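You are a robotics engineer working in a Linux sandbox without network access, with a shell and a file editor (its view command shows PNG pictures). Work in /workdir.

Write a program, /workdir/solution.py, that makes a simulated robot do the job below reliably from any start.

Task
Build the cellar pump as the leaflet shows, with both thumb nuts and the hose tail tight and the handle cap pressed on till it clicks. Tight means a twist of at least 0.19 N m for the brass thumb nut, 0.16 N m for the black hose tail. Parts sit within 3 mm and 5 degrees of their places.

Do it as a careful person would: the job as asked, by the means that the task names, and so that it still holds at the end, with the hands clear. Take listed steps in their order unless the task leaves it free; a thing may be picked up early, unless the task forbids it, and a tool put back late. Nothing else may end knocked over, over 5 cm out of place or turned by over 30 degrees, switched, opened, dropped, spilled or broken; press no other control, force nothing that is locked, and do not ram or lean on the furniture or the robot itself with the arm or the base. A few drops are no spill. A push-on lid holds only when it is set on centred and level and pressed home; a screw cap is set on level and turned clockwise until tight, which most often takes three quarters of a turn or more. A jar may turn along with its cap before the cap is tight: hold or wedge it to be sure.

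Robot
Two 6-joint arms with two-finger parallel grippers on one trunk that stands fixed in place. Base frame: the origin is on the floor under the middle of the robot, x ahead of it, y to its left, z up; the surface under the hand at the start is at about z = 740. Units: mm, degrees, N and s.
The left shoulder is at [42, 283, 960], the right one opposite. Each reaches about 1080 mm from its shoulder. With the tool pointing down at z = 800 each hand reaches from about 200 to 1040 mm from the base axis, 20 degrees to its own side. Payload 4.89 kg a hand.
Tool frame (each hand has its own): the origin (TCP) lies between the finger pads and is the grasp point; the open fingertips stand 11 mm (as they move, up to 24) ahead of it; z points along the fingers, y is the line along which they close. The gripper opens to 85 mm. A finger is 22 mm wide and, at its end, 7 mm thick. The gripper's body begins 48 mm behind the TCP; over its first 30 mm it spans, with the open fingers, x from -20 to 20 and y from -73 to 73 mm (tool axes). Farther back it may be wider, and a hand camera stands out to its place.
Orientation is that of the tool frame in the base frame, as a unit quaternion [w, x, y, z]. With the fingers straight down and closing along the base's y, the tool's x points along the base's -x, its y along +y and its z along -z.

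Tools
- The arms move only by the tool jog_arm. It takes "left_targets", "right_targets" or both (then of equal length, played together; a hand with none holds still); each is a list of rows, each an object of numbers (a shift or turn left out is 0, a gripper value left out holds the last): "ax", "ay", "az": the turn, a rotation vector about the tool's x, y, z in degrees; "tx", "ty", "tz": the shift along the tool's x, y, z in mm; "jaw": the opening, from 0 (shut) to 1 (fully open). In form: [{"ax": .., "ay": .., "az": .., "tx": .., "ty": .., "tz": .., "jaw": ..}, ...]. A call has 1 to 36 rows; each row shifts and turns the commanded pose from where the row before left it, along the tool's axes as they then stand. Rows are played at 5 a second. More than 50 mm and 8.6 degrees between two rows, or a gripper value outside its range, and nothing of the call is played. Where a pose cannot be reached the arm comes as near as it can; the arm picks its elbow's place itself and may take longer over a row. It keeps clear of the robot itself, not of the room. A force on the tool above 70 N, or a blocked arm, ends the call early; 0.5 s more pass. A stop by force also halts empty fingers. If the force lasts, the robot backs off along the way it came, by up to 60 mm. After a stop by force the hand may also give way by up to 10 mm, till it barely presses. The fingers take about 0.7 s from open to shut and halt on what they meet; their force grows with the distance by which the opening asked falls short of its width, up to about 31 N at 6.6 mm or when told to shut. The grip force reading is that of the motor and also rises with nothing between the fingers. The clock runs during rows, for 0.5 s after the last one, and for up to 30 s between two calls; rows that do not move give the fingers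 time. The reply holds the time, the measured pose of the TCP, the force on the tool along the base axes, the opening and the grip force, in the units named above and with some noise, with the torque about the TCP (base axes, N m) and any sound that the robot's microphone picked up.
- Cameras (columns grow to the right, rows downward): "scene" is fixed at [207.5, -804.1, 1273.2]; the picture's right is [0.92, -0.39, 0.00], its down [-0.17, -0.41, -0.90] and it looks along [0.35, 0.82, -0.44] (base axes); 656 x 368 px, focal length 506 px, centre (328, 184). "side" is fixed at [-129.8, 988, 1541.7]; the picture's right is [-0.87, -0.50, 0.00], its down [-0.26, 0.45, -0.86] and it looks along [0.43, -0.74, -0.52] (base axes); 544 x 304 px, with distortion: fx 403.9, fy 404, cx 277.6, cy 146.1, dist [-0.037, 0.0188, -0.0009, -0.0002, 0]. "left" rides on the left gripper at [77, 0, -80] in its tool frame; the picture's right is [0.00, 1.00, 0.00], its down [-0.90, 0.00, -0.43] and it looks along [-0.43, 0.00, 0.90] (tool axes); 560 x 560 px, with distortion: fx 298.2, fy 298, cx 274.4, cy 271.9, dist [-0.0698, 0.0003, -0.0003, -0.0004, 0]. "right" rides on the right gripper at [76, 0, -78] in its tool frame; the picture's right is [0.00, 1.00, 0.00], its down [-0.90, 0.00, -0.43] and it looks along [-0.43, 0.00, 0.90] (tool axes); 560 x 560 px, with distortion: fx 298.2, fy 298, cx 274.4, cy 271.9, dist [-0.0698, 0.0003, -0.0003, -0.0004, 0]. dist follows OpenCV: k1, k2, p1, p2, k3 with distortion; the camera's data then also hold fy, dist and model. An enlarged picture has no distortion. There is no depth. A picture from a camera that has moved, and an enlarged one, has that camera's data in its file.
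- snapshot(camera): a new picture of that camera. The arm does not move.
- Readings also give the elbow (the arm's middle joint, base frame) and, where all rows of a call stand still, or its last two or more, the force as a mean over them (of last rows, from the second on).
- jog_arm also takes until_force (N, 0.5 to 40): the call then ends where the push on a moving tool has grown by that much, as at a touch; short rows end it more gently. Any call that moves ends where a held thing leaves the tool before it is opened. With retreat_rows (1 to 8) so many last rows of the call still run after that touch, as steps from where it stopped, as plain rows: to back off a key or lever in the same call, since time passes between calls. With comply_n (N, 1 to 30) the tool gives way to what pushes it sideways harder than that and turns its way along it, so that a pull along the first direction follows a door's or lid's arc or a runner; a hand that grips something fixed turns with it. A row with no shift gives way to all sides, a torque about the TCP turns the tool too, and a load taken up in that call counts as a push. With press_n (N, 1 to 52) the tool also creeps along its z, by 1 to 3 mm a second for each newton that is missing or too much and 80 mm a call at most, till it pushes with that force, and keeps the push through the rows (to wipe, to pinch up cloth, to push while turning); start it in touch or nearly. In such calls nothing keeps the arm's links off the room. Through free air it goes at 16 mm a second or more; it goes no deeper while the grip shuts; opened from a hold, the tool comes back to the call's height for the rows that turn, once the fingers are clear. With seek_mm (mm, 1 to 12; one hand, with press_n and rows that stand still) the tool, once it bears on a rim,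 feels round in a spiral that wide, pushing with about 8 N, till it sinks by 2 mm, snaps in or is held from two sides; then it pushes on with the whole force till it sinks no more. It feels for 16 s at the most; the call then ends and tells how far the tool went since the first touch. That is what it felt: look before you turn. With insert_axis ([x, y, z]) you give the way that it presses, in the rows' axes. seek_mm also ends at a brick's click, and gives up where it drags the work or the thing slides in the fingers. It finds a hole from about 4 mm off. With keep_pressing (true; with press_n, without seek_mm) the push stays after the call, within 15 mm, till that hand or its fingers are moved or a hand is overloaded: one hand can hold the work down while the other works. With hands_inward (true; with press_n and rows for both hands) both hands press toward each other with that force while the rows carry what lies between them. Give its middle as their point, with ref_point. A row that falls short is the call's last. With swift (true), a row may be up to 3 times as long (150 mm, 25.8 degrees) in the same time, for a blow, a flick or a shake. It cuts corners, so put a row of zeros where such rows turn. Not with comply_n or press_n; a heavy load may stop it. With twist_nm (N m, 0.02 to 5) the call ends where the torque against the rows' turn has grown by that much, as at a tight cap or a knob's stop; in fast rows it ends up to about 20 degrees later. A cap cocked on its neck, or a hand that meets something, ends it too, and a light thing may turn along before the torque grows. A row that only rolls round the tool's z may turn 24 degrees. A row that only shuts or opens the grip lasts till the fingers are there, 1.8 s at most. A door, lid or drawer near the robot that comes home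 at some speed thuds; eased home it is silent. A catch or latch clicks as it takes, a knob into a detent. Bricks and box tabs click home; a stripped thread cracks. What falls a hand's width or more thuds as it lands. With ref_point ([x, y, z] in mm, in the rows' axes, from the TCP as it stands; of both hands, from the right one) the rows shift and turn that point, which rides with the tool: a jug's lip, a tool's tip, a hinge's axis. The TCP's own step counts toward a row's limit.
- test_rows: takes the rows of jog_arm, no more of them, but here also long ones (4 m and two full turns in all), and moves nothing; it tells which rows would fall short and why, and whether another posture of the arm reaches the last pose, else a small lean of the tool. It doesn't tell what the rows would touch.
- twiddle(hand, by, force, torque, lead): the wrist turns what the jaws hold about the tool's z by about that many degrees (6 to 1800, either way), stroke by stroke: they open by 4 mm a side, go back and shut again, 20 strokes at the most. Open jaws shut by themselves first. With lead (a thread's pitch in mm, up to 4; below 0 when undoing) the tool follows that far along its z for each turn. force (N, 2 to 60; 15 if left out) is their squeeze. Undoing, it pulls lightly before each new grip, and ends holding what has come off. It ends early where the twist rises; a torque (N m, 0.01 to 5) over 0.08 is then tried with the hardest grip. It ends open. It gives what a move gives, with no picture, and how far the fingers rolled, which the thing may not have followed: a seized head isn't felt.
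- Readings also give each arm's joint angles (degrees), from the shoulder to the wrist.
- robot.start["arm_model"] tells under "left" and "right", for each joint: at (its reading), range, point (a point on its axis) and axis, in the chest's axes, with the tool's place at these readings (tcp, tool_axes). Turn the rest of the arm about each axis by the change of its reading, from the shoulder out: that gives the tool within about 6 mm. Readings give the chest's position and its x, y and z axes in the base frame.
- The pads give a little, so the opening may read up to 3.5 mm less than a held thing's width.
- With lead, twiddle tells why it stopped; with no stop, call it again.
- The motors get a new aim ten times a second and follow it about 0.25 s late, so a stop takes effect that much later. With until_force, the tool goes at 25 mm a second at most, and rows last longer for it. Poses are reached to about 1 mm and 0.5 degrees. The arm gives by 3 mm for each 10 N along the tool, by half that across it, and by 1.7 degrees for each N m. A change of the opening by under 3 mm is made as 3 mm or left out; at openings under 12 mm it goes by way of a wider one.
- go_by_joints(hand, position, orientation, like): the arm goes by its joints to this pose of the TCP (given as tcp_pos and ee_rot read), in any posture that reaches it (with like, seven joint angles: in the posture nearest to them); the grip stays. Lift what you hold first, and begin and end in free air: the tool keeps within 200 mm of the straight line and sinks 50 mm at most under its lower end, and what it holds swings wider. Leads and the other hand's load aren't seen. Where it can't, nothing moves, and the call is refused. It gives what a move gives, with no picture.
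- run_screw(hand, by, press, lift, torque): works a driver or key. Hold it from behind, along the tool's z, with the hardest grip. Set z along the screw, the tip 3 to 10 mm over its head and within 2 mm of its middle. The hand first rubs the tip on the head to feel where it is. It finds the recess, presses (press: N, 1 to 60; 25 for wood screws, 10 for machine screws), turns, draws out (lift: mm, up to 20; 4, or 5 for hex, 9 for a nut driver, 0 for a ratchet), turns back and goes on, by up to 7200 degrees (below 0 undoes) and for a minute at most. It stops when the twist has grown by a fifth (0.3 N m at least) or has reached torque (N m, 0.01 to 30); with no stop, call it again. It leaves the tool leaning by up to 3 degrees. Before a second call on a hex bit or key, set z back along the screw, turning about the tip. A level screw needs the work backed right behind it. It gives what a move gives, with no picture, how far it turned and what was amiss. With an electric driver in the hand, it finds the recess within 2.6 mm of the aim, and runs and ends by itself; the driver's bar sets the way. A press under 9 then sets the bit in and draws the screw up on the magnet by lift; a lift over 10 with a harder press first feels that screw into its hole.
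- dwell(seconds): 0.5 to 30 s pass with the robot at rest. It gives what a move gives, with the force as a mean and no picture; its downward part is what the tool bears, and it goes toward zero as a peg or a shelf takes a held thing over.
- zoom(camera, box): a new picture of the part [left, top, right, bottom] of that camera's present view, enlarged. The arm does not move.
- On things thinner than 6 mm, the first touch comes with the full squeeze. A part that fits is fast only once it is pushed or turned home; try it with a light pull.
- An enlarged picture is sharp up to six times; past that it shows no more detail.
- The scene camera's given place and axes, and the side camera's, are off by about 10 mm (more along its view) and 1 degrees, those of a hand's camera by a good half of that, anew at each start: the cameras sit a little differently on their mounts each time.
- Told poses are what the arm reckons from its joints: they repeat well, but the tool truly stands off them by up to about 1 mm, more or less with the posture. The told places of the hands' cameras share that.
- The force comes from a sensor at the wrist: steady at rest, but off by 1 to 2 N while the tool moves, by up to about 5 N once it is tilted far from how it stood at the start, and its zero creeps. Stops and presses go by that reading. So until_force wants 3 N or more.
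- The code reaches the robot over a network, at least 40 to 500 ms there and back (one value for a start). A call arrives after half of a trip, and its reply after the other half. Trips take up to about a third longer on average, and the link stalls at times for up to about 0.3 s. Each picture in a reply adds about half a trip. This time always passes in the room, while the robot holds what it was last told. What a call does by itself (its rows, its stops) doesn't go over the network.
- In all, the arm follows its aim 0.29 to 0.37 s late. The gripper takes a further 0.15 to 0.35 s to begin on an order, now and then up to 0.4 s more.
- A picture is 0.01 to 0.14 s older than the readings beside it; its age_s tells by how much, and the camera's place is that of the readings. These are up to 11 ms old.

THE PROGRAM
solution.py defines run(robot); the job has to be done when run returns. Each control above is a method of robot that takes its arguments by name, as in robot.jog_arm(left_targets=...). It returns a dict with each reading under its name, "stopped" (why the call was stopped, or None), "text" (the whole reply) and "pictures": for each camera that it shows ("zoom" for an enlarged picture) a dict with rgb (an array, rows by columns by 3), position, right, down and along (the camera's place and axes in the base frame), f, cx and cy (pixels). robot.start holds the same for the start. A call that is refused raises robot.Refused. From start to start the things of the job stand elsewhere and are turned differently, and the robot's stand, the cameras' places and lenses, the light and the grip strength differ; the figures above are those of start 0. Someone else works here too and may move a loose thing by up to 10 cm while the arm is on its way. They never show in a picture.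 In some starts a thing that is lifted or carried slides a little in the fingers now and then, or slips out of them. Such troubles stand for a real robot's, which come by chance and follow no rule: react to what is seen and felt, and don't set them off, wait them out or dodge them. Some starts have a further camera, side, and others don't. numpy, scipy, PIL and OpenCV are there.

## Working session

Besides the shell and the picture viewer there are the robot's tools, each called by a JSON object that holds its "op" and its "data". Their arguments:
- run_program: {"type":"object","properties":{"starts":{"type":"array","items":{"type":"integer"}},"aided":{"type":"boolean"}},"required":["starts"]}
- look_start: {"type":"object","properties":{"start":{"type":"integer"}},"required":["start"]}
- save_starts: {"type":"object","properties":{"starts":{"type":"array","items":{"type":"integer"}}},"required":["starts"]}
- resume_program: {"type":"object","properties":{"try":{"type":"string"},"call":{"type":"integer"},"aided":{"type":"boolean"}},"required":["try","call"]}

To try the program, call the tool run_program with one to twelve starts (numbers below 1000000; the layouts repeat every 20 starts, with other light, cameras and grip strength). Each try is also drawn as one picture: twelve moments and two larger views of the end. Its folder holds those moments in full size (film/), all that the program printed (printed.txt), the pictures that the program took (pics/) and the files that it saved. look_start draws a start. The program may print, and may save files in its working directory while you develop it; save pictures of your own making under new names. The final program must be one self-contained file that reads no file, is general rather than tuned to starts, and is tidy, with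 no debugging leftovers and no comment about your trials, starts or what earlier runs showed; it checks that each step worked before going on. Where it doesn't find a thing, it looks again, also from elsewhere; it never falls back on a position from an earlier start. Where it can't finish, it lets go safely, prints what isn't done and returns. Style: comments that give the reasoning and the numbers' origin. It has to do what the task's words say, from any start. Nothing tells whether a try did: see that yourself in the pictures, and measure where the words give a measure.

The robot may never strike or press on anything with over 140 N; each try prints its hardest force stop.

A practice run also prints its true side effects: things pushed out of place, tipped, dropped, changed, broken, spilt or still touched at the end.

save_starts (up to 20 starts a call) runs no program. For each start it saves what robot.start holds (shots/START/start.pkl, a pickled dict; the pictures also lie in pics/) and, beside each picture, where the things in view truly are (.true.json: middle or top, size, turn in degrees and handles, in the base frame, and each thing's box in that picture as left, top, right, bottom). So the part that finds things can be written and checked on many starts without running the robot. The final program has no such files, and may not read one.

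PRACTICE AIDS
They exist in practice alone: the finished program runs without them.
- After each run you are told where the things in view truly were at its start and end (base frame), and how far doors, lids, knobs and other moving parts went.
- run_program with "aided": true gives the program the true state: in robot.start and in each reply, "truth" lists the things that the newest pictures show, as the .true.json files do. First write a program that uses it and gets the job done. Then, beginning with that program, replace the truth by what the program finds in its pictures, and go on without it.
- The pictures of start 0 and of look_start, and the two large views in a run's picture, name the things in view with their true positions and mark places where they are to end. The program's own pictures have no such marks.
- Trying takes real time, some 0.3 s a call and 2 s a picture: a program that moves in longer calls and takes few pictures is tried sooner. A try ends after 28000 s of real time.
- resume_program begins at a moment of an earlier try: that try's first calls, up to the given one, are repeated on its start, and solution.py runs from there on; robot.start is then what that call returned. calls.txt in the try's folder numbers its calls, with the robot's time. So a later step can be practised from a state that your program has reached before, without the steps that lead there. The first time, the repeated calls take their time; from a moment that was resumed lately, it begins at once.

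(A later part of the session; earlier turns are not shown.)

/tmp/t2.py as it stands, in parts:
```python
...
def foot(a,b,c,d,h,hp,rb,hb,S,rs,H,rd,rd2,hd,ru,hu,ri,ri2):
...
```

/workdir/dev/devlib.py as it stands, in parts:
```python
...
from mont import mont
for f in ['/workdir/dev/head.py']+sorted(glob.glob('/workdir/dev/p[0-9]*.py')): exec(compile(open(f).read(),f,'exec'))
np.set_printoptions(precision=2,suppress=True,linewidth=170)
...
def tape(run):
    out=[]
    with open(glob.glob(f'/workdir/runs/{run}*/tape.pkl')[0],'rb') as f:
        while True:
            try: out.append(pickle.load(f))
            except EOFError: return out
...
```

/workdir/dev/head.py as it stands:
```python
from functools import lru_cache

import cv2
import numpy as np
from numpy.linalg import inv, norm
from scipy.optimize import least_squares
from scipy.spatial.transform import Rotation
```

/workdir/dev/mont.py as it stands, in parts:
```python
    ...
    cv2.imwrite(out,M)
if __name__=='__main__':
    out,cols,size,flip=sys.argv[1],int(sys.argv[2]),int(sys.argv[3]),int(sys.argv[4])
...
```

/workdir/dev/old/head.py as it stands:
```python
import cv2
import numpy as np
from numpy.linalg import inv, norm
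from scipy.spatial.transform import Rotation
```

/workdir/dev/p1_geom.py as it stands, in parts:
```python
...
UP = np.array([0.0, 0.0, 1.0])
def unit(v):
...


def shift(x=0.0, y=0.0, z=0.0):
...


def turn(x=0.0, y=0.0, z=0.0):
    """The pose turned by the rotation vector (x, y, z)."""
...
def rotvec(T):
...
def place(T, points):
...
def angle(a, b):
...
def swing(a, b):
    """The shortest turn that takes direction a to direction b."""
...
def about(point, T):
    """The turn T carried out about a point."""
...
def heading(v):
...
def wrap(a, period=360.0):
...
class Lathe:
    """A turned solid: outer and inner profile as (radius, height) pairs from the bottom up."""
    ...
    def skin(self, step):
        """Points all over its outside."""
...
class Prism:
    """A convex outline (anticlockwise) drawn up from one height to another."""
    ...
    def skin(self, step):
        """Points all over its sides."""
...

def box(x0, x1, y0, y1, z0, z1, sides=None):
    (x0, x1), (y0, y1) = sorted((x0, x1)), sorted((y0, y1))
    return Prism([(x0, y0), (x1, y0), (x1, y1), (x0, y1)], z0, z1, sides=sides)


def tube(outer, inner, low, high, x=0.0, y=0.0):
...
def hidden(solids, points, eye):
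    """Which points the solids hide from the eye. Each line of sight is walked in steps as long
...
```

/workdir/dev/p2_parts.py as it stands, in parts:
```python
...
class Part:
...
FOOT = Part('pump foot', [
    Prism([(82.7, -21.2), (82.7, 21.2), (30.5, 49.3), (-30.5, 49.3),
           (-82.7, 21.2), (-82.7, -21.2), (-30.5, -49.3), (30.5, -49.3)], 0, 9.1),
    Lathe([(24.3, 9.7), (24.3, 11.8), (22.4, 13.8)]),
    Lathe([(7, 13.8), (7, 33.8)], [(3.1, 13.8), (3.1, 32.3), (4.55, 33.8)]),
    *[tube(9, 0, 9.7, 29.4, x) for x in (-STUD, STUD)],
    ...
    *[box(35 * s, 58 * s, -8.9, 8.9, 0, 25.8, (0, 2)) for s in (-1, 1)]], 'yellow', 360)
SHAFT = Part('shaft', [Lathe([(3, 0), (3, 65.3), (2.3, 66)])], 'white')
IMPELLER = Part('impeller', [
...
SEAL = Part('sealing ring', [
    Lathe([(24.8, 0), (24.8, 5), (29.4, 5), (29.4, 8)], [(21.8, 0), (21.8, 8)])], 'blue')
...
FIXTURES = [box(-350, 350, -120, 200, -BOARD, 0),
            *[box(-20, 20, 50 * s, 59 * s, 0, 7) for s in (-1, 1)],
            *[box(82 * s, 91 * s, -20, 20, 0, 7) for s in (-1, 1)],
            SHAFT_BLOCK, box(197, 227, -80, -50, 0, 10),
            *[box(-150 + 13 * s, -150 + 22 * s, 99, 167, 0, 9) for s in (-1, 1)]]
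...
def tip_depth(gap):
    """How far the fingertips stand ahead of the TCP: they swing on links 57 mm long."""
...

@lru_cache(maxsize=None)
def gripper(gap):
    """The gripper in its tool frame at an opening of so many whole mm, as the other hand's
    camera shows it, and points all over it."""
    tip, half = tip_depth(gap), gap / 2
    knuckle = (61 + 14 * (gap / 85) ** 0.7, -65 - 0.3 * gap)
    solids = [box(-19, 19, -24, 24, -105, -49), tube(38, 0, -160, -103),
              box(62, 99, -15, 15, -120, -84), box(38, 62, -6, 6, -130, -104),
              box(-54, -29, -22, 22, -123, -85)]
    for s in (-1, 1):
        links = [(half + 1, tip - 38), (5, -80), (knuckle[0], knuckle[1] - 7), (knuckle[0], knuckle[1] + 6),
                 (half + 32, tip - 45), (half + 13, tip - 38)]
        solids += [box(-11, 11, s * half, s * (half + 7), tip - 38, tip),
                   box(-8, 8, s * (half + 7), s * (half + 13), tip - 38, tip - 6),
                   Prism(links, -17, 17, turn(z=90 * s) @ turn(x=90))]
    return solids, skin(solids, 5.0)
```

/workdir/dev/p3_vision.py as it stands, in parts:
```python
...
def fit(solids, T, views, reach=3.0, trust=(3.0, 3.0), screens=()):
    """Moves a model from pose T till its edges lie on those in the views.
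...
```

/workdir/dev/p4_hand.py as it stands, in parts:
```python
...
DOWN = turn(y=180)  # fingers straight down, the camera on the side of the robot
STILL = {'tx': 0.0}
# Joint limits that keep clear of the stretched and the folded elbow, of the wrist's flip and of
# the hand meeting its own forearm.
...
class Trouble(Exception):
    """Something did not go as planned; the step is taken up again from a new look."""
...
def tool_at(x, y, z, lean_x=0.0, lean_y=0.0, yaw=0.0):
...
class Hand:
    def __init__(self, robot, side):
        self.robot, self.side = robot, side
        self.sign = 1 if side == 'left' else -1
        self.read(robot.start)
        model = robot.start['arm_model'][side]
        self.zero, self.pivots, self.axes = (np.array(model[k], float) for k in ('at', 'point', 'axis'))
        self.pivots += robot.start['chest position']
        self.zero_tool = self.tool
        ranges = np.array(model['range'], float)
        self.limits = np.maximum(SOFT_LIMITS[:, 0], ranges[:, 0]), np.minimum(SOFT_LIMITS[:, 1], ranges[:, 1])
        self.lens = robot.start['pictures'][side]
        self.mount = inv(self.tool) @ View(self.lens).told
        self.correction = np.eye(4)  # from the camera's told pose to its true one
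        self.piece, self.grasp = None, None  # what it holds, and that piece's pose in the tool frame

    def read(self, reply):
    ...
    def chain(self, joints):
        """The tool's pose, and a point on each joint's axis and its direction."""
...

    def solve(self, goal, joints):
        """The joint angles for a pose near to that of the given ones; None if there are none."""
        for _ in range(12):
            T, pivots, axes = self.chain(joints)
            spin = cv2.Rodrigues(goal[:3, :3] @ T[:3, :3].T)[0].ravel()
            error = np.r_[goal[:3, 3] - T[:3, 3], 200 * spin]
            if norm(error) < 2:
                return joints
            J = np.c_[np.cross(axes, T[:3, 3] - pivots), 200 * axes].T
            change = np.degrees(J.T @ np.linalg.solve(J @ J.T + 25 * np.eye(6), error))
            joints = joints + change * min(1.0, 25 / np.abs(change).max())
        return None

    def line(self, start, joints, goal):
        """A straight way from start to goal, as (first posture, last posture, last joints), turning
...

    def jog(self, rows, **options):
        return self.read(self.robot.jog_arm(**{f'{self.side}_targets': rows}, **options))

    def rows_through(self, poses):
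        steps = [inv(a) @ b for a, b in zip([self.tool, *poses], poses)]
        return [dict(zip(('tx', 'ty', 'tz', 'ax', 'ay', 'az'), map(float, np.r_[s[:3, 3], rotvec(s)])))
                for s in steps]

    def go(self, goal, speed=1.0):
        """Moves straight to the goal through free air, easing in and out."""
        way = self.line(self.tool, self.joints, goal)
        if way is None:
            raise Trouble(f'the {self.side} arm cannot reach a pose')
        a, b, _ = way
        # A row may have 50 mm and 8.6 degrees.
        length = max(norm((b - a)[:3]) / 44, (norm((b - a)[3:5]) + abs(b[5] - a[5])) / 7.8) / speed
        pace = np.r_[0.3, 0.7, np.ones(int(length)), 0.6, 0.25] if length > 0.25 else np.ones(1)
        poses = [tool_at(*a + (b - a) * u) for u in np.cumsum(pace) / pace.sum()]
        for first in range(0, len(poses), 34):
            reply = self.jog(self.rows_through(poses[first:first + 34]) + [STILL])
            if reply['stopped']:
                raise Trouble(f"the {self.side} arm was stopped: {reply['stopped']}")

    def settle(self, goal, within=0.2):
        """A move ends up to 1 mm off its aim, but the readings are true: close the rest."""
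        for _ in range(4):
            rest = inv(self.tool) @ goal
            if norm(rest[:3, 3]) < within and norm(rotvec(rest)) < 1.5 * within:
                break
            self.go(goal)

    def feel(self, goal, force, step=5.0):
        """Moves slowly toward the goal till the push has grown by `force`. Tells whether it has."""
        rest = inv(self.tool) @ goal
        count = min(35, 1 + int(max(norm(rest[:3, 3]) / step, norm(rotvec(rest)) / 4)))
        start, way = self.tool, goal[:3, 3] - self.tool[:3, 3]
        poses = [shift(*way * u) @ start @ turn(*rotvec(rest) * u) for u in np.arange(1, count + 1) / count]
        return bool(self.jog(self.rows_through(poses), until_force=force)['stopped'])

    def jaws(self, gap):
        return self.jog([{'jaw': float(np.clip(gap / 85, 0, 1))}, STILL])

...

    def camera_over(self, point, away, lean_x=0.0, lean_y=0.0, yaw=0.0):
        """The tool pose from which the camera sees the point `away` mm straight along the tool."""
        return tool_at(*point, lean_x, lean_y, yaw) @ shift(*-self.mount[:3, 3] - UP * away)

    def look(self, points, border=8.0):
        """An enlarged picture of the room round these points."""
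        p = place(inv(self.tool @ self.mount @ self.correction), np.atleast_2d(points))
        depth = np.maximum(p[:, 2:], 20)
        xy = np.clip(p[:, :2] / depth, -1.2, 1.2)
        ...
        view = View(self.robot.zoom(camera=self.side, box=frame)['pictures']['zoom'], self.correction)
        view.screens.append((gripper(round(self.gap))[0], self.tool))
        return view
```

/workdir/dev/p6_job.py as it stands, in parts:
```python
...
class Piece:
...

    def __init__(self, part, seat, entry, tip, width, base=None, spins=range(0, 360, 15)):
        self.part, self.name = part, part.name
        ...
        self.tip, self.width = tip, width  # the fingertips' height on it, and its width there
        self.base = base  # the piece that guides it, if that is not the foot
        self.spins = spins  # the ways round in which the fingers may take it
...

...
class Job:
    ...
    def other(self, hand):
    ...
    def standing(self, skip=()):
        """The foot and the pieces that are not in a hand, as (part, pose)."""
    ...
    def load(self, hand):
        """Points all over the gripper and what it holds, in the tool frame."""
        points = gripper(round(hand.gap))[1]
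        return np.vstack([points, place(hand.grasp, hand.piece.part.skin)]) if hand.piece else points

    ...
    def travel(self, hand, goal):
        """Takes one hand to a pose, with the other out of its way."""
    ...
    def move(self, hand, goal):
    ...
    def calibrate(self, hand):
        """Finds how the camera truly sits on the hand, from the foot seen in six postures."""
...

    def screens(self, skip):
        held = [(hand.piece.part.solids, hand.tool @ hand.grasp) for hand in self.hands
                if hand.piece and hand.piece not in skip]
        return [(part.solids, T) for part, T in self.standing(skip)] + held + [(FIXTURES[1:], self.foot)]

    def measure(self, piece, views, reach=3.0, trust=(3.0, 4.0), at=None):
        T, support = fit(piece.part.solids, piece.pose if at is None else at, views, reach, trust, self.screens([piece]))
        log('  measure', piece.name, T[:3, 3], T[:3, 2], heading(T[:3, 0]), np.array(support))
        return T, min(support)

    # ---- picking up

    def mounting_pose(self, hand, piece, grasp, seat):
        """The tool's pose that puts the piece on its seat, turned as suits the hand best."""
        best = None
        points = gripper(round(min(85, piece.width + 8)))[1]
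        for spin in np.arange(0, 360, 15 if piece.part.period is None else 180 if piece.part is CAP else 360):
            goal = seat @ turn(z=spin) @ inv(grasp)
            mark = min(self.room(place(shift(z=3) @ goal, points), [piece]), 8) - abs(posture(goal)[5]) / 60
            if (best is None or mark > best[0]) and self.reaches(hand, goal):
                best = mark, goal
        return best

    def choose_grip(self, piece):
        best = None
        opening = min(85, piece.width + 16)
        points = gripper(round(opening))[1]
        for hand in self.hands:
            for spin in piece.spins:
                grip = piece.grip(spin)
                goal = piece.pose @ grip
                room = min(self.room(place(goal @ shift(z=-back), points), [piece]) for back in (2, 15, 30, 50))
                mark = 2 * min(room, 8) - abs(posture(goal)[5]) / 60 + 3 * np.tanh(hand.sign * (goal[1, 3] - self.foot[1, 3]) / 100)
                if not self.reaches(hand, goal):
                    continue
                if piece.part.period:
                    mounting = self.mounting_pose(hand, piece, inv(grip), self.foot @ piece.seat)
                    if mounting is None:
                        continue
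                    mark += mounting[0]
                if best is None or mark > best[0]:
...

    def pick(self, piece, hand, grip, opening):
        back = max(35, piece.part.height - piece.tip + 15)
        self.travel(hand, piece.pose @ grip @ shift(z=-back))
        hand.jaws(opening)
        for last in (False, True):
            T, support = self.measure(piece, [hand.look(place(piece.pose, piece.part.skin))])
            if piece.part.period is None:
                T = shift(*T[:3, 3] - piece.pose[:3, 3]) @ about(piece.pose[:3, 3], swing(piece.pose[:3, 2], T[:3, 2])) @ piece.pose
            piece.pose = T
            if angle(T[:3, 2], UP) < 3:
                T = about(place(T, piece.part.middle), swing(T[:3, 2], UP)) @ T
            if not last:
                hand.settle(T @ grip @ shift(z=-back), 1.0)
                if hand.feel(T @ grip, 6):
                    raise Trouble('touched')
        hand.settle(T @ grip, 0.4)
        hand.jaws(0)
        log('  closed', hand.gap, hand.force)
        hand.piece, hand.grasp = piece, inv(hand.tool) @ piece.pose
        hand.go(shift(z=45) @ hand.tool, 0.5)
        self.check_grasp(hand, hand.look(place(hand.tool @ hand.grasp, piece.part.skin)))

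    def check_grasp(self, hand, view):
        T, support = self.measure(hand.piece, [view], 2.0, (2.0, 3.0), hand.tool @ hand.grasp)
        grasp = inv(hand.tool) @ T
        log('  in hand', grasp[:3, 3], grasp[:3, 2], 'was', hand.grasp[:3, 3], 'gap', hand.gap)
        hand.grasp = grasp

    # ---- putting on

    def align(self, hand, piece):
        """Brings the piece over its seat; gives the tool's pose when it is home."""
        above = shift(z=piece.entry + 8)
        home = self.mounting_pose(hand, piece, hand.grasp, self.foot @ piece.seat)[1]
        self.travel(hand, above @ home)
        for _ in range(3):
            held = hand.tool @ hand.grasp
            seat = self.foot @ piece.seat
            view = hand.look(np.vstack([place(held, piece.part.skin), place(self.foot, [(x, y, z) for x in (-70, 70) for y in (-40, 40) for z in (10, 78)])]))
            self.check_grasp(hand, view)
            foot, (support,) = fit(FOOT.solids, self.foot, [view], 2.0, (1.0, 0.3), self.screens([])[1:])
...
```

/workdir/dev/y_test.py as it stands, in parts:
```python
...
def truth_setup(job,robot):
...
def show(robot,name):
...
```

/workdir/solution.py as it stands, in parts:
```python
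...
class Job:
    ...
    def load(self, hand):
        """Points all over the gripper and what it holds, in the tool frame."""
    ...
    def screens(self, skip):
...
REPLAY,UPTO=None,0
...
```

```bash
cd /workdir/dev
python3 - <<'E'
import re
p='/workdir/dev/p1_geom.py'; s=open(p).read()
s=s.replace('''def box(x0, x1''','''class Placed:
    """Solids that stand at a pose, as one solid."""

    def __init__(self, solids, at):
        self.solids, self.at, self.back = solids, at, inv(at)

    def distance(self, points):
        return distance(self.solids, place(self.back, points))

    def edges(self, eye, step):
        points, tangents = edges(self.solids, place(self.back, eye), step)
        return [(place(self.at, points), tangents @ self.at[:3, :3].T)]


def box(x0, x1''')
open(p,'w').write(s)
p='/workdir/dev/p2_parts.py'; s=open(p).read()
s=s.replace("SHAFT = Part('shaft', [Lathe([(3, 0), (3, 65.3), (2.3, 66)])], 'white')","SHAFT = Part('shaft', [Lathe([(2.2, 0), (3, 0.8), (3, 65.2), (2.2, 66)])], 'white')")
a=s.index('@lru_cache')
s=s[:a]+'''@lru_cache(maxsize=None)
def fingers(gap):
    """The palm and the fingers in the tool frame, at an opening of so many whole mm."""
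    tip, half = tip_depth(gap), gap / 2
    knuckle = (61 + 14 * (gap / 85) ** 0.7, -65 - 0.3 * gap)
    links = [(half + 1, tip - 38), (5, -80), (knuckle[0], knuckle[1] - 7), (knuckle[0], knuckle[1] + 6),
             (half + 32, tip - 45), (half + 13, tip - 38)]
    solids = [box(-19, 19, -24, 24, -105, -49)]
    for s in (-1, 1):
        solids += [box(-11, 11, s * half, s * (half + 7), tip - 38, tip),
                   box(-8, 8, s * (half + 7), s * (half + 13), tip - 38, tip - 6),
                   Prism(links, -17, 17, turn(z=90 * s) @ turn(x=90))]
    return solids


# The gripper's base, the camera with its bracket, and the box on the side opposite.
WRIST = [tube(38, 0, -160, -103), box(62, 99, -15, 15, -120, -84), box(38, 62, -6, 6, -130, -104),
         box(-54, -29, -22, 22, -123, -85)]


@lru_cache(maxsize=None)
def gripper_skin(gap):
    return skin(fingers(gap) + WRIST, 5.0)
'''
open(p,'w').write(s)

p='/workdir/dev/p4_hand.py'; s=open(p).read()
s=s.replace('''        self.zero_tool = self.tool
''','''        self.zero_tool = self.aim = self.tool
''')
a=s.index('    def jog(self'); b=s.index('    def jaws(self')
s=s[:a]+'''    def jog(self, rows, **options):
        """Plays rows, and keeps track of the commanded pose, on which the next rows build.
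        The arm comes to rest up to 0.5 mm off it, so one reading tells it only roughly."""
        reply = self.read(self.robot.jog_arm(**{f'{self.side}_targets': rows}, **options))
        start = self.aim
        for row in rows:
            step = [row.get(key, 0.0) for key in ROW_KEYS]
            self.aim = self.aim @ shift(*step[:3]) @ turn(*step[3:])
        off = inv(self.aim) @ self.tool
        lost = reply['stopped'] or norm(off[:3, 3]) > 1.5 or norm(rotvec(off)) > 1
        far = norm(self.aim[:3, 3] - start[:3, 3]) > 100
        self.aim = self.tool if lost else (self.aim @ shift(*off[:3, 3] * (0.8 if far else 0.3))
                                           @ turn(*rotvec(off) * 0.3))
        return reply

    def rows_through(self, poses):
        steps = [inv(a) @ b for a, b in zip([self.aim, *poses], poses)]
        return [dict(zip(ROW_KEYS, map(float, np.r_[step[:3, 3], rotvec(step)]))) for step in steps]

    def go(self, goal, speed=1.0):
        """Moves straight to the goal through free air, easing in and out."""
        way = self.line(self.aim, self.joints, goal)
        if way is None:
            raise Trouble(f'the {self.side} arm cannot reach a pose')
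        a, b, _ = way
        # A row may have 50 mm and 8.6 degrees.
        length = max(norm((b - a)[:3]) / 44, (norm((b - a)[3:5]) + abs(b[5] - a[5])) / 7.8) / speed
        pace = np.r_[0.3, 0.7, np.ones(int(length)), 0.6, 0.25] if length > 0.25 else np.ones(1)
        poses = [tool_at(*a + (b - a) * u) for u in np.cumsum(pace) / pace.sum()]
        for first in range(0, len(poses), 34):
            reply = self.jog(self.rows_through(poses[first:first + 34]) + [STILL])
            if reply['stopped']:
                raise Trouble(f"the {self.side} arm was stopped: {reply['stopped']}")

    def settle(self, goal, within=0.6):
        """Goes to the goal, and again till the readings have it close enough across the tool."""
        for _ in range(5):
            self.go(goal)
            if norm((inv(goal) @ self.tool)[:2, 3]) < within:
                break

    def feel(self, goal, force, step=5.0):
        """Moves slowly toward the goal till the push has grown by `force`. Tells whether it has."""
        start, rest = self.aim, inv(self.aim) @ goal
        count = min(35, 1 + int(max(norm(rest[:3, 3]) / step, norm(rotvec(rest)) / 4)))
        poses = [start @ shift(*rest[:3, 3] * u) @ turn(*rotvec(rest) * u)
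                 for u in np.arange(1, count + 1) / count]
        return bool(self.jog(self.rows_through(poses) + [STILL], until_force=force)['stopped'])

'''+s[b:]
s=s.replace("STILL = {'tx': 0.0}\n","ROW_KEYS = ('tx', 'ty', 'tz', 'ax', 'ay', 'az')\nSTILL = {'tx': 0.0}\n")
s=s.replace("view.screens.append((gripper(round(self.gap))[0], self.tool))","view.screens.append((fingers(round(self.gap)), self.tool))")
s=s.replace('''    def camera_over(self, point, away, lean_x=0.0, lean_y=0.0, yaw=0.0):
        """The tool pose from which the camera sees the point `away` mm straight along the tool."""
        return tool_at(*point, lean_x, lean_y, yaw) @ shift(*-self.mount[:3, 3] - UP * away)
''','''    def camera_over(self, point, away, lean_x=0.0, lean_y=0.0, yaw=0.0, inward=0.0):
        """The tool pose from which the camera sees the point `away` mm off: straight along the
        tool, or by `inward` degrees toward the fingers."""
        sight = place(turn(y=-inward), UP * away)
        return tool_at(*point, lean_x, lean_y, yaw) @ shift(*-self.mount[:3, 3] - sight)

    def eye(self, tool=None):
        return ((self.tool if tool is None else tool) @ self.mount @ self.correction)[:3, 3]
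''')
open(p,'w').write(s)
E
cat > harness.py <<'E'


# ==== DEV HARNESS (not part of the final program)
import pickle as _pk, os as _os, time as _time
np.set_printoptions(precision=2, suppress=True, linewidth=170)
def _pack(r):
    r=dict(r); r['pictures']={k:{**p,'rgb':cv2.imencode('.png',np.ascontiguousarray(p['rgb']),[cv2.IMWRITE_PNG_COMPRESSION,1])[1]} for k,p in r.get('pictures',{}).items()}; return r
def _unpack(r):
    r=dict(r); r['pictures']={k:{**p,'rgb':cv2.imdecode(p['rgb'],1)} for k,p in r.get('pictures',{}).items()}; return r
def _tape(path,most=10**9):
    out=[]
    with open(path,'rb') as f:
        while len(out)<most:
            try: out.append(_pk.load(f))
            except EOFError: break
    return out
class _End(BaseException): pass
class _Rec:
    def __init__(s, robot, replay=None, upto=0, state=None):
        s.robot=robot; s.n=0; s.upto=upto; s.tape=_tape(replay) if replay and upto else None; s.state=state
        s.Refused=robot.Refused if robot else type('Refused',(Exception,),{})
        s.start=_unpack(_tape(replay,1)[0][2]) if replay else robot.start
        s.f=open('tape.pkl','wb') if robot else None; s.last=s.start; s.log('start',{},s.start)
        if state:
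            s.n=state['n']
            for _ in range(s.n): s.log('skip',{},{})
    def log(s,name,kw,r):
        if s.f: _pk.dump((name,kw,_pack(r)),s.f); s.f.flush()
    def __getattr__(s,name):
        def call(**kw):
            s.n+=1
            if s.tape and s.n<=s.upto:
                if s.n>=len(s.tape): raise _End('end of tape')
                n2,kw2,r=s.tape[s.n]; r=_unpack(r); kw=kw2
                if n2!=name: raise _End(f'replay diverged at {s.n}: {name} vs {n2}')
                if 'refused' in r: raise s.Refused(r['refused'])
            elif s.robot is None: raise _End('end of replay')
            else:
                try: r=getattr(s.robot,name)(**kw)
                except s.Refused as e:
                    s.log(name,kw,{'refused':str(e)}); print(f'   [{s.n}] {name} REFUSED',e); raise
            s.log(name,kw,r); s.last=r
            extra=[l for l in r['text'].split('\n') if not l.startswith(('t:','left','right','chest','taken','truth')) and 'of its own' not in l and 'changed by as much as was asked' not in l]
            if extra: print(f'   [{s.n}] {name}',' | '.join(extra)[:300])
            return r
        return call
_R=None
_print=print
def print(*a,**k):
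    if _R and _R.tape and _R.robot and _R.n<_R.upto: return
    _print(*[round(float(x),2) if isinstance(x,(float,np.floating)) else x for x in a],**k,flush=True)
def log(*a): print(f'#{_R.n if _R else 0}',*a)
def _plain(o): return {k:v for k,v in vars(o).items() if isinstance(v,(np.ndarray,bool,int,float,type(None))) and k in KEEP}
KEEP=('tool','aim','joints','gap','force','torque','correction','grasp','pose','fitted','foot','table')
def checkpoint(job,label):
    st=dict(n=_R.n,label=label,job=_plain(job),hands=[(_plain(h),job.pieces.index(h.piece) if h.piece else None) for h in job.hands],pieces=[_plain(p) for p in job.pieces])
    if _R.robot: _pk.dump(st,open(f'ck_{label}.pkl','wb'))
    print('#### checkpoint',label,'call',_R.n,'cpu',_time.process_time())
def restore(job):
    st=_R.state
    if not st: return None
    vars(job).update(st['job'])
    for p,d in zip(job.pieces,st['pieces']): vars(p).update(d)
    for h,(d,k) in zip(job.hands,st['hands']): vars(h).update(d); h.piece=None if k is None else job.pieces[k]
    return st['label']
_run=run
def run(robot):
    global _R
    _R=_Rec(robot,REPLAY,UPTO,_pk.load(open(STATE,'rb')) if STATE else None); t0=_time.process_time()
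    try: _run(_R)
    finally: print('cpu',_time.process_time()-t0)
E
cat > build.py <<'E'
"""build.py : dev solution.py with the harness; build.py resume RUN LABEL : from a checkpoint; build.py replay RUN UPTO [CKRUN LABEL]; build.py final : the clean program"""
import sys,glob,re,os,pickle
def source(extra=True):
    fs=['/workdir/dev/head.py']+sorted(glob.glob('/workdir/dev/p[0-9]*.py'))+(sorted(glob.glob('/workdir/dev/y_*.py')) if extra else [])
    return '\n\n\n'.join(open(f).read().strip('\n') for f in fs)+'\n'
def rundir(r): return glob.glob(f'/workdir/runs/{r}*')[0]
def dev(a):
    tape=state=None; upto=0
    if a: tape=rundir(a[1])+'/tape.pkl'
    if a and a[0]=='resume': state=rundir(a[1])+f'/ck_{a[2]}.pkl'
    if a and a[0]=='replay':
        upto=int(a[2])
        if len(a)>3: state=rundir(a[3])+f'/ck_{a[4]}.pkl'
    if state and a[0]=='resume': print('resume at',os.path.basename(rundir(a[1])),'call',pickle.load(open(state,'rb'))['n'])
    return source()+f'\nREPLAY,UPTO,STATE={tape!r},{upto},{state!r}\n'+open('/workdir/dev/harness.py').read()
if __name__=='__main__':
    a=sys.argv[1:]
    if a==['final']:
        s=source(False); s=re.sub(r'^ *(log|checkpoint)\(.*\n','',s,flags=re.M)
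    else: s=dev(a)
    compile(s,'solution.py','exec'); open('/workdir/solution.py','w').write(s); print(len(s.split('\n')),'lines')
E
```

```text
(no output)
```

```bash
cd /workdir/dev; python3 - <<'E'
p='/workdir/dev/p4_hand.py'; s=open(p).read()
s=s.replace('''    def solve(self, goal, joints):''','''    def bones(self, joints):
        """Points along the middle of the forearm, the wrist and the gripper."""
        T, pivots, _ = self.chain(joints)
        corners = [*pivots[3:], T[:3, 3]]
        return np.vstack([np.linspace(a, b, 8) for a, b in zip(corners, corners[1:])])

    def solve(self, goal, joints):''')
open(p,'w').write(s)
p='/workdir/dev/p6_job.py'; s=open(p).read()
s=s.replace("gripper(round(hand.gap))[1]","gripper_skin(round(hand.gap))").replace("gripper(round(min(85, piece.width + 8)))[1]","gripper_skin(round(min(85, piece.width + 8)))").replace("gripper(round(opening))[1]","gripper_skin(round(opening))")
s=s.replace("base=None","guide=None").replace("self.base = base  #","self.guide = guide  #")
a=s.index('    def screens(self, skip)'); b=s.index('    # ---- picking up')
s=s[:a]+'''    def screens(self, skip):
        """Everything that may hide a thing, but for the pieces to skip."""
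        found = [(part.solids, T) for part, T in self.standing(skip)] + [(FIXTURES[1:], self.foot)]
        for hand in self.hands:
            found.append((fingers(round(hand.gap)), hand.tool))
            if hand.piece and hand.piece not in skip:
                found.append((hand.piece.part.solids, hand.tool @ hand.grasp))
        return found

    def measure(self, piece, at, views, reach=3.0, trust=(3.0, 4.0)):
        """Fits a piece near a pose. Gives its pose and how well the best view bears that out."""
        T, support = fit(piece.part.solids, at, views, reach, trust, self.screens([piece]))
        if piece.part.period is None:
            T = shift(*T[:3, 3] - at[:3, 3]) @ about(at[:3, 3], swing(at[:3, 2], T[:3, 2])) @ at
        log('  measure', piece.name, (inv(self.foot) @ T)[:3, 3], rotvec(inv(self.foot) @ swing(UP, T[:3, 2]) @ self.foot)[:2], wrap(heading(T[:3, 0]) - heading(self.foot[:3, 0])), np.array(support))
        return T, max(support)

    def pump(self, skip=()):
        """The pump as built so far, in the foot's frame."""
        return FOOT.solids + [Placed(piece.part.solids, inv(self.foot) @ piece.pose)
                              for piece in self.pieces if piece.fitted and piece not in skip]

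    def watch(self, hand, points):
        """Brings the other hand to where its camera sees these points from the side, as near to
        square to this hand's view as the pump and the fingers allow."""
        helper, middle = self.other(hand), points.mean(0)
        own, bones = heading(hand.eye() - middle), hand.bones(hand.joints)
        solids = [Placed(self.pump(), self.foot), Placed(fingers(round(hand.gap)), hand.tool)]
        choices = []
        for side in helper.sign * np.arange(50, 151, 20):
            lean = 30 * unit(np.cross(UP, turn(z=side)[:3, 0]))
            goal = helper.camera_over(middle, 280, *lean[:2], side - 180, 30)
            line = helper.line(helper.zero_tool, helper.zero, goal)
            if line and norm(helper.bones(line[2])[:, None] - bones, axis=2).min() > 150:
                shown = 1 - hidden(solids, points, helper.eye(goal)).mean()
                choices.append((shown * (0.3 + abs(np.sin(np.radians(side - own)))), side, goal))
        for _, _, goal in sorted(choices, key=lambda choice: choice[:2], reverse=True):
            if self.way(helper, goal):
                log('  watch', [(round(c[0], 2), int(c[1])) for c in choices], own)
                self.move(helper, goal)
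                return [helper]
        return []

    def survey(self, hands, points, skip=()):
        """Pictures of the pump and of these points. No two arms agree to better than a millimetre,
        so each camera is then shifted till it has the foot where it is known to stand. Gives the
        views and the shift of the first."""
        corners = place(self.foot, [(x, y, z) for x in (-80, 80) for y in (-45, 45) for z in (0, 40)])
        others = self.screens([piece for piece in self.pieces if piece.fitted or piece in skip])[1:]
        views, shifts = [], []
        for hand in hands:
            view = hand.look(np.vstack([points, corners]), 3)
            screens = others + [(piece.part.solids, self.where(piece)) for piece in skip]
            T, (support,) = fit(self.pump(skip), self.foot, [view], 2.0, (1.5, 0.25), screens)
            log('  survey', hand.side, (inv(self.foot) @ T)[:3, 3], rotvec(inv(self.foot) @ T), support)
            shifts.append(self.foot @ inv(T))
            view.camera = shifts[-1] @ view.camera
            views.append(view)
        return views, shifts[0]

    def where(self, piece):
        for hand in self.hands:
            if hand.piece is piece:
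                return hand.tool @ hand.grasp
        return piece.pose

'''+s[b:]
a=s.index('    def pick(self')
s=s[:a]+'''    def pick(self, piece, hand, grip, opening):
        back = max(35, piece.part.height - piece.tip + 15)
        self.travel(hand, piece.pose @ grip @ shift(z=-back))
        hand.jaws(opening)
        views = []
        for last in (False, True):
            views.append(hand.look(place(piece.pose, piece.part.skin)))
            piece.pose, support = self.measure(piece, piece.pose, views)
            if angle(piece.pose[:3, 2], UP) < 3:
                piece.pose = about(place(piece.pose, piece.part.middle), swing(piece.pose[:3, 2], UP)) @ piece.pose
            if not last:
                hand.go(piece.pose @ grip @ shift(z=-back))
                if hand.feel(piece.pose @ grip, 6):
                    raise Trouble('touched')
        hand.settle(piece.pose @ grip)
        hand.jaws(piece.width - 2 if piece.part is SEAL else 0)
        log('  closed', hand.gap, hand.force)
        # The fingers draw it into the middle between them.
        grasp = inv(hand.tool) @ piece.pose
        hand.piece, hand.grasp = piece, shift(y=-grasp[1, 3]) @ grasp
        hand.go(shift(z=45) @ hand.aim, 0.5)
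        log('  lifted', hand.gap, hand.force, hand.grasp[:3, 3])

    # ---- putting on

    def align(self, hand, piece, hands):
        """Brings the piece over its seat; gives the tool's pose when it is home."""
        above = shift(z=piece.entry + 6)
        for _ in range(4):
            held = hand.tool @ hand.grasp
            views, offset = self.survey(hands, place(held, piece.part.skin), [piece])
            held, support = self.measure(piece, offset @ held, views, 2.5, (1.5, 1.5))
            hand.grasp = inv(offset @ hand.tool) @ held
            seat = self.foot @ piece.seat
            if piece.guide:
                guide, support = self.measure(piece.guide, piece.guide.pose, views, 1.5, (0.7, 0.7))
                mouth = piece.seat[:3, 3] + UP * piece.entry
                seat[:2, 3] = place(guide @ inv(piece.guide.seat), mouth)[:2] if piece.guide.part.period else place(guide, (mouth - piece.guide.seat[:3, 3]))[:2]
            level = swing(held[:3, 2], UP) @ held
            spin = wrap(heading(seat[:3, 0]) - heading(level[:3, 0]), piece.part.period) if piece.part.period else 0
            goal = turn(z=spin) @ level
            goal[:3, 3] = seat[:3, 3]
            home = inv(offset) @ goal @ inv(hand.grasp)
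            off = (above @ goal)[:3, 3] - held[:3, 3]
            log('  off', off, spin, angle(held[:3, 2], UP), 'grasp', hand.grasp[:3, 3], hand.grasp[:3, 2])
            hand.settle(above @ home, 0.45)
            if norm(off[:2]) < 1 and abs(spin) < 1:
                break
        return home

    def lower(self, hand, piece, home):
        touched = hand.feel(shift(z=max(piece.entry - 5, 2)) @ home, 5, 1.0)
        log('  entered', touched, hand.tool[:3, 3] - home[:3, 3], hand.force, hand.torque)
        if not touched:
            touched = hand.feel(shift(z=-6) @ home, 6, 2.0)
            log('  lowered', touched, hand.tool[:3, 3] - home[:3, 3], hand.force, hand.torque)

    def mount(self, hand, piece):
        home = self.mounting_pose(hand, piece, hand.grasp, self.foot @ piece.seat)[1]
        self.travel(hand, shift(z=piece.entry + 8) @ home)
        hands = [hand] + self.watch(hand, place(hand.tool @ hand.grasp, piece.part.skin[piece.part.skin[:, 2] < 15]))
        home = self.align(hand, piece, hands)
        self.lower(hand, piece, home)
        return hands

    def release(self, hand, piece, hands):
        piece.pose = hand.tool @ hand.grasp
        hand.jaws(min(85, piece.width + 10))
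        hand.piece = None
        hand.go(shift(z=piece.part.height - piece.tip + 25) @ hand.aim, 0.5)
        views, _ = self.survey(hands, place(piece.pose, piece.part.skin), [piece])
        piece.pose, support = self.measure(piece, piece.pose, views)
        piece.fitted = True


def run(robot):
    pass
'''
open(p,'w').write(s)
p='/workdir/dev/y_test.py'; s=open(p).read()
s=s[:s.index('def run')]+'''def run(robot):
    job=Job(robot); truth_setup(job,robot)
    if not restore(job):
        for h in job.hands: job.calibrate(h)
        checkpoint(job,'cal')
    for k,piece in enumerate(job.pieces[:6]):
        if piece.fitted: continue
        log('=====',piece.name)
        hand,grip,opening=job.choose_grip(piece)
        job.pick(piece,hand,grip,opening)
        hands=job.mount(hand,piece)
        job.release(hand,piece,hands); show(robot,piece.name)
        checkpoint(job,str(k))
'''
open(p,'w').write(s)
E
python3 build.py; python3 - <<'E'
exec(open('/workdir/dev/devlib.py').read())
t=tape('007'); s=t[0][2]; print(s['arm_model']['left'])
E
```

```text
1055 lines
{'at': [8.44, 22.6, 0.0, 79.33, 101.93, 90.08, 8.4], 'range': [[-170.0, 170.0], [-95.0, 112.0], [0.0, 0.0], [2.0, 164.0], [-66.0, 273.0], [-170.0, 170.0], [-175.0, 175.0]], 'point': [[60.0, 420.0, 0.0], [39.8, 283.5, 0.0], [39.8, 283.5, 0.0], [220.5, 389.1, 392.4], [599.9, 332.8, 311.3], [581.3, 207.2, 311.3], [680.2, 192.7, 211.3]], 'axis': [[0.0, 0.0, -1.0], [0.1467, 0.9892, 0.0], [0.0, 0.0, 0.0], [0.1467, 0.9892, 0.0], [-0.1467, -0.9892, 0.0], [0.9892, -0.1467, 0.0], [-0.0002, -0.0015, 1.0]], 'slides': [False, False, False, False, False, False, False], 'tcp': [680.2, 192.9, 69.3], 'tool_axes': [[-1.0, 0.0006, -0.0002], [0.0006, 1.0, 0.0015], [0.0002, 0.0015, -1.0]]}
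```

{"op": "run_program", "data": {"starts": [4], "aided": true}}

```text
start 4: the program ran to its end; ended at 310 s after 174 calls; force stops 0; side effects: none; picture: runs/008_start4/film.png
truly, at the start (base frame, mm): slotted strainer ring middle [548.0, 177.0, 762.0], turned -96.0 degrees; yellow pump casing middle [754.0, 271.0, 774.0], turned -178.0 degrees; white ceramic shaft middle [595.0, -145.0, 785.0], turned -90.0 degrees; red impeller middle [674.0, -124.0, 773.0], turned 159.0 degrees; blue sealing ring middle [793.0, 155.0, 765.0], turned -90.0 degrees; pump motor middle [830.0, -314.0, 796.0], turned -111.0 degrees; green valve poppet middle [549.0, -205.0, 766.0], turned -156.0 degrees; brass thumb nut middle [831.0, 58.0, 760.0], turned -155.0 degrees; brass thumb nut middle [800.0, -27.0, 760.0], turned -90.0 degrees; black hose tail middle [638.0, -232.0, 769.0], turned -172.0 degrees; yellow handle cap middle [831.0, -141.0, 774.0], turned 95.0 degrees; pump foot middle [660.0, 5.0, 791.0], turned -90.0 degrees; pump work board middle [700.0, 5.0, 759.0], turned -90.0 degrees; pump leaflet middle [972.0, 5.0, 873.0], turned -90.0 degrees
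truly, at the end (base frame, mm): slotted strainer ring middle [660.0, 5.0, 772.0], turned -60.0 degrees; yellow pump casing middle [637.0, 5.0, 804.0], turned -90.0 degrees; white ceramic shaft middle [660.0, 5.0, 799.0], turned -98.0 degrees; red impeller middle [659.0, 5.0, 807.0], turned 149.0 degrees; blue sealing ring middle [793.0, 155.0, 765.0], turned -90.0 degrees; pump motor middle [660.0, 5.0, 850.0], turned -90.0 degrees; green valve poppet middle [549.0, -205.0, 766.0], turned -156.0 degrees; brass thumb nut middle [831.0, 58.0, 760.0], turned -155.0 degrees; brass thumb nut middle [800.0, -27.0, 760.0], turned -90.0 degrees; black hose tail middle [638.0, -237.0, 769.0], turned -128.0 degrees; yellow handle cap middle [831.0, -141.0, 774.0], turned 95.0 degrees; pump foot middle [660.0, 5.0, 791.0], turned -90.0 degrees; pump work board middle [700.0, 5.0, 759.0], turned -90.0 degrees; pump leaflet middle [972.0, 5.0, 873.0], turned -90.0 degrees
t [ 0.07  0.24 -0.62] [0.09 0.21 0.19] 0.53
#136   measure sealing ring [-1.85  0.57 88.4 ] [0.17 0.17] -15.13 [0.05]
#136   measure casing [ 0.42  0.52 28.01] [ 1.18 -0.23] -0.22 [0.55]
#136   off [-1.06 -1.97 -2.01] 0 0.24 grasp [-0.17  1.56 24.41] [ 0.   -0.01 -1.  ]
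#138   survey left [ 0.15  0.12 -1.04] [0.1  0.22 0.19] 0.53
#138   measure sealing ring [-0.53  0.68 87.25] [-0.02  0.17] -15.12 [0.06]
#138   measure casing [ 0.43  0.54 28.  ] [ 1.24 -0.23] -0.22 [0.55]
#138   off [-1.21 -0.65 -0.85] 0 0.17 grasp [-0.71  1.79 24.3 ] [-0. -0. -1.]
#140   survey left [ 0.29  0.31 -1.  ] [0.12 0.21 0.17] 0.53
#140   measure sealing ring [-0.38 -0.53 86.68] [1.43 0.03] -15.11 [0.05]
#140   measure casing [ 0.41  0.51 28.07] [ 1.21 -0.21] -0.23 [0.56]
#140   off [-0.01 -0.5  -0.28] 0 1.43 grasp [-0.59  2.   23.82] [ 0.03 -0.01 -1.  ]
#142   entered False [ 0.03 -0.24 25.46] [-0.2 -0.3  0. ] [ 0.05 -0.04  0.02]
#143   lowered True [-0.37 -0.24  0.76] [-0.8 -0.1  1.2] [ 0.1  -0.13  0.02]
#146   survey left [ 0.31  0.17 -0.93] [0.07 0.15 0.18] 0.57
#146   measure sealing ring [ 0.04  2.33 51.3 ] [ 2.55 -1.35] -14.97 [0.25]
   truth {'name': 'blue sealing ring', 'centre': [793.0, 155.0, 765.0], 'yaw': -90.0, 'tilt': 0, 'foot_top_z': [761.0, 769.0]}
#### checkpoint 4 call 146 cpu 19.37
#146 ===== motor
#146   grip right [ 830.   -314.    825.95    0.      0.     -6.  ] room 30.0
#150   measure motor [319.91 171.37   2.15] [ 1.24 -0.55] -21.08 [0.5]
#153   measure motor [319.75 171.28   1.87] [ 0.   -0.16] -21.12 [0.52 0.46]
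#156   closed 55.5 [-0.7  1.   0.3]
#157   lifted 55.5 [-0.7 -0.3 -4.4] [ 0.43  0.   74.05]
#161   survey right [0.95 0.14 2.37] [-0.46 -0.19  0.5 ] 0.59
#161   measure motor [-1.62  0.01 86.29] [1.03 0.27] -0.43 [0.5]
#161   off [ 0.01 -1.58  0.11] 0.43 1.07 grasp [ 0.07  0.58 74.35] [ 0.  0. -1.]
#167   survey right [1.11 0.25 2.35] [-0.52 -0.25  0.54] 0.59
#167   measure motor [-0.34  0.21 86.45] [ 0.14 -0.01] 0.06 [0.5]
#167   off [-0.19 -0.29 -0.05] -0.06 0.14 grasp [ 0.04  0.47 74.51] [ 0. -0. -1.]
#170   entered False [-0.24 -0.17 17.35] [-0.3  0.  -4.8] [ 0.02 -0.05 -0.01]
#171   lowered False [-0.44 -0.27 -5.35] [-0.3 -0.4 -3.7] [ 0.02 -0.11  0.  ]
#174   survey right [1.31 0.06 3.06] [-0.68 -0.17  0.56] 0.56
#174   measure motor [ 0.33  0.04 52.54] [ 0.8 -0. ] -0.01 [0.5]
   truth {'name': 'pump motor', 'centre': [660.0, 5.0, 850.0], 'yaw': -90.0, 'tilt': 0, 'foot_top_z': [806.0, 894.0]}
#### checkpoint 5 call 174 cpu 22.68
cpu 21.73
```

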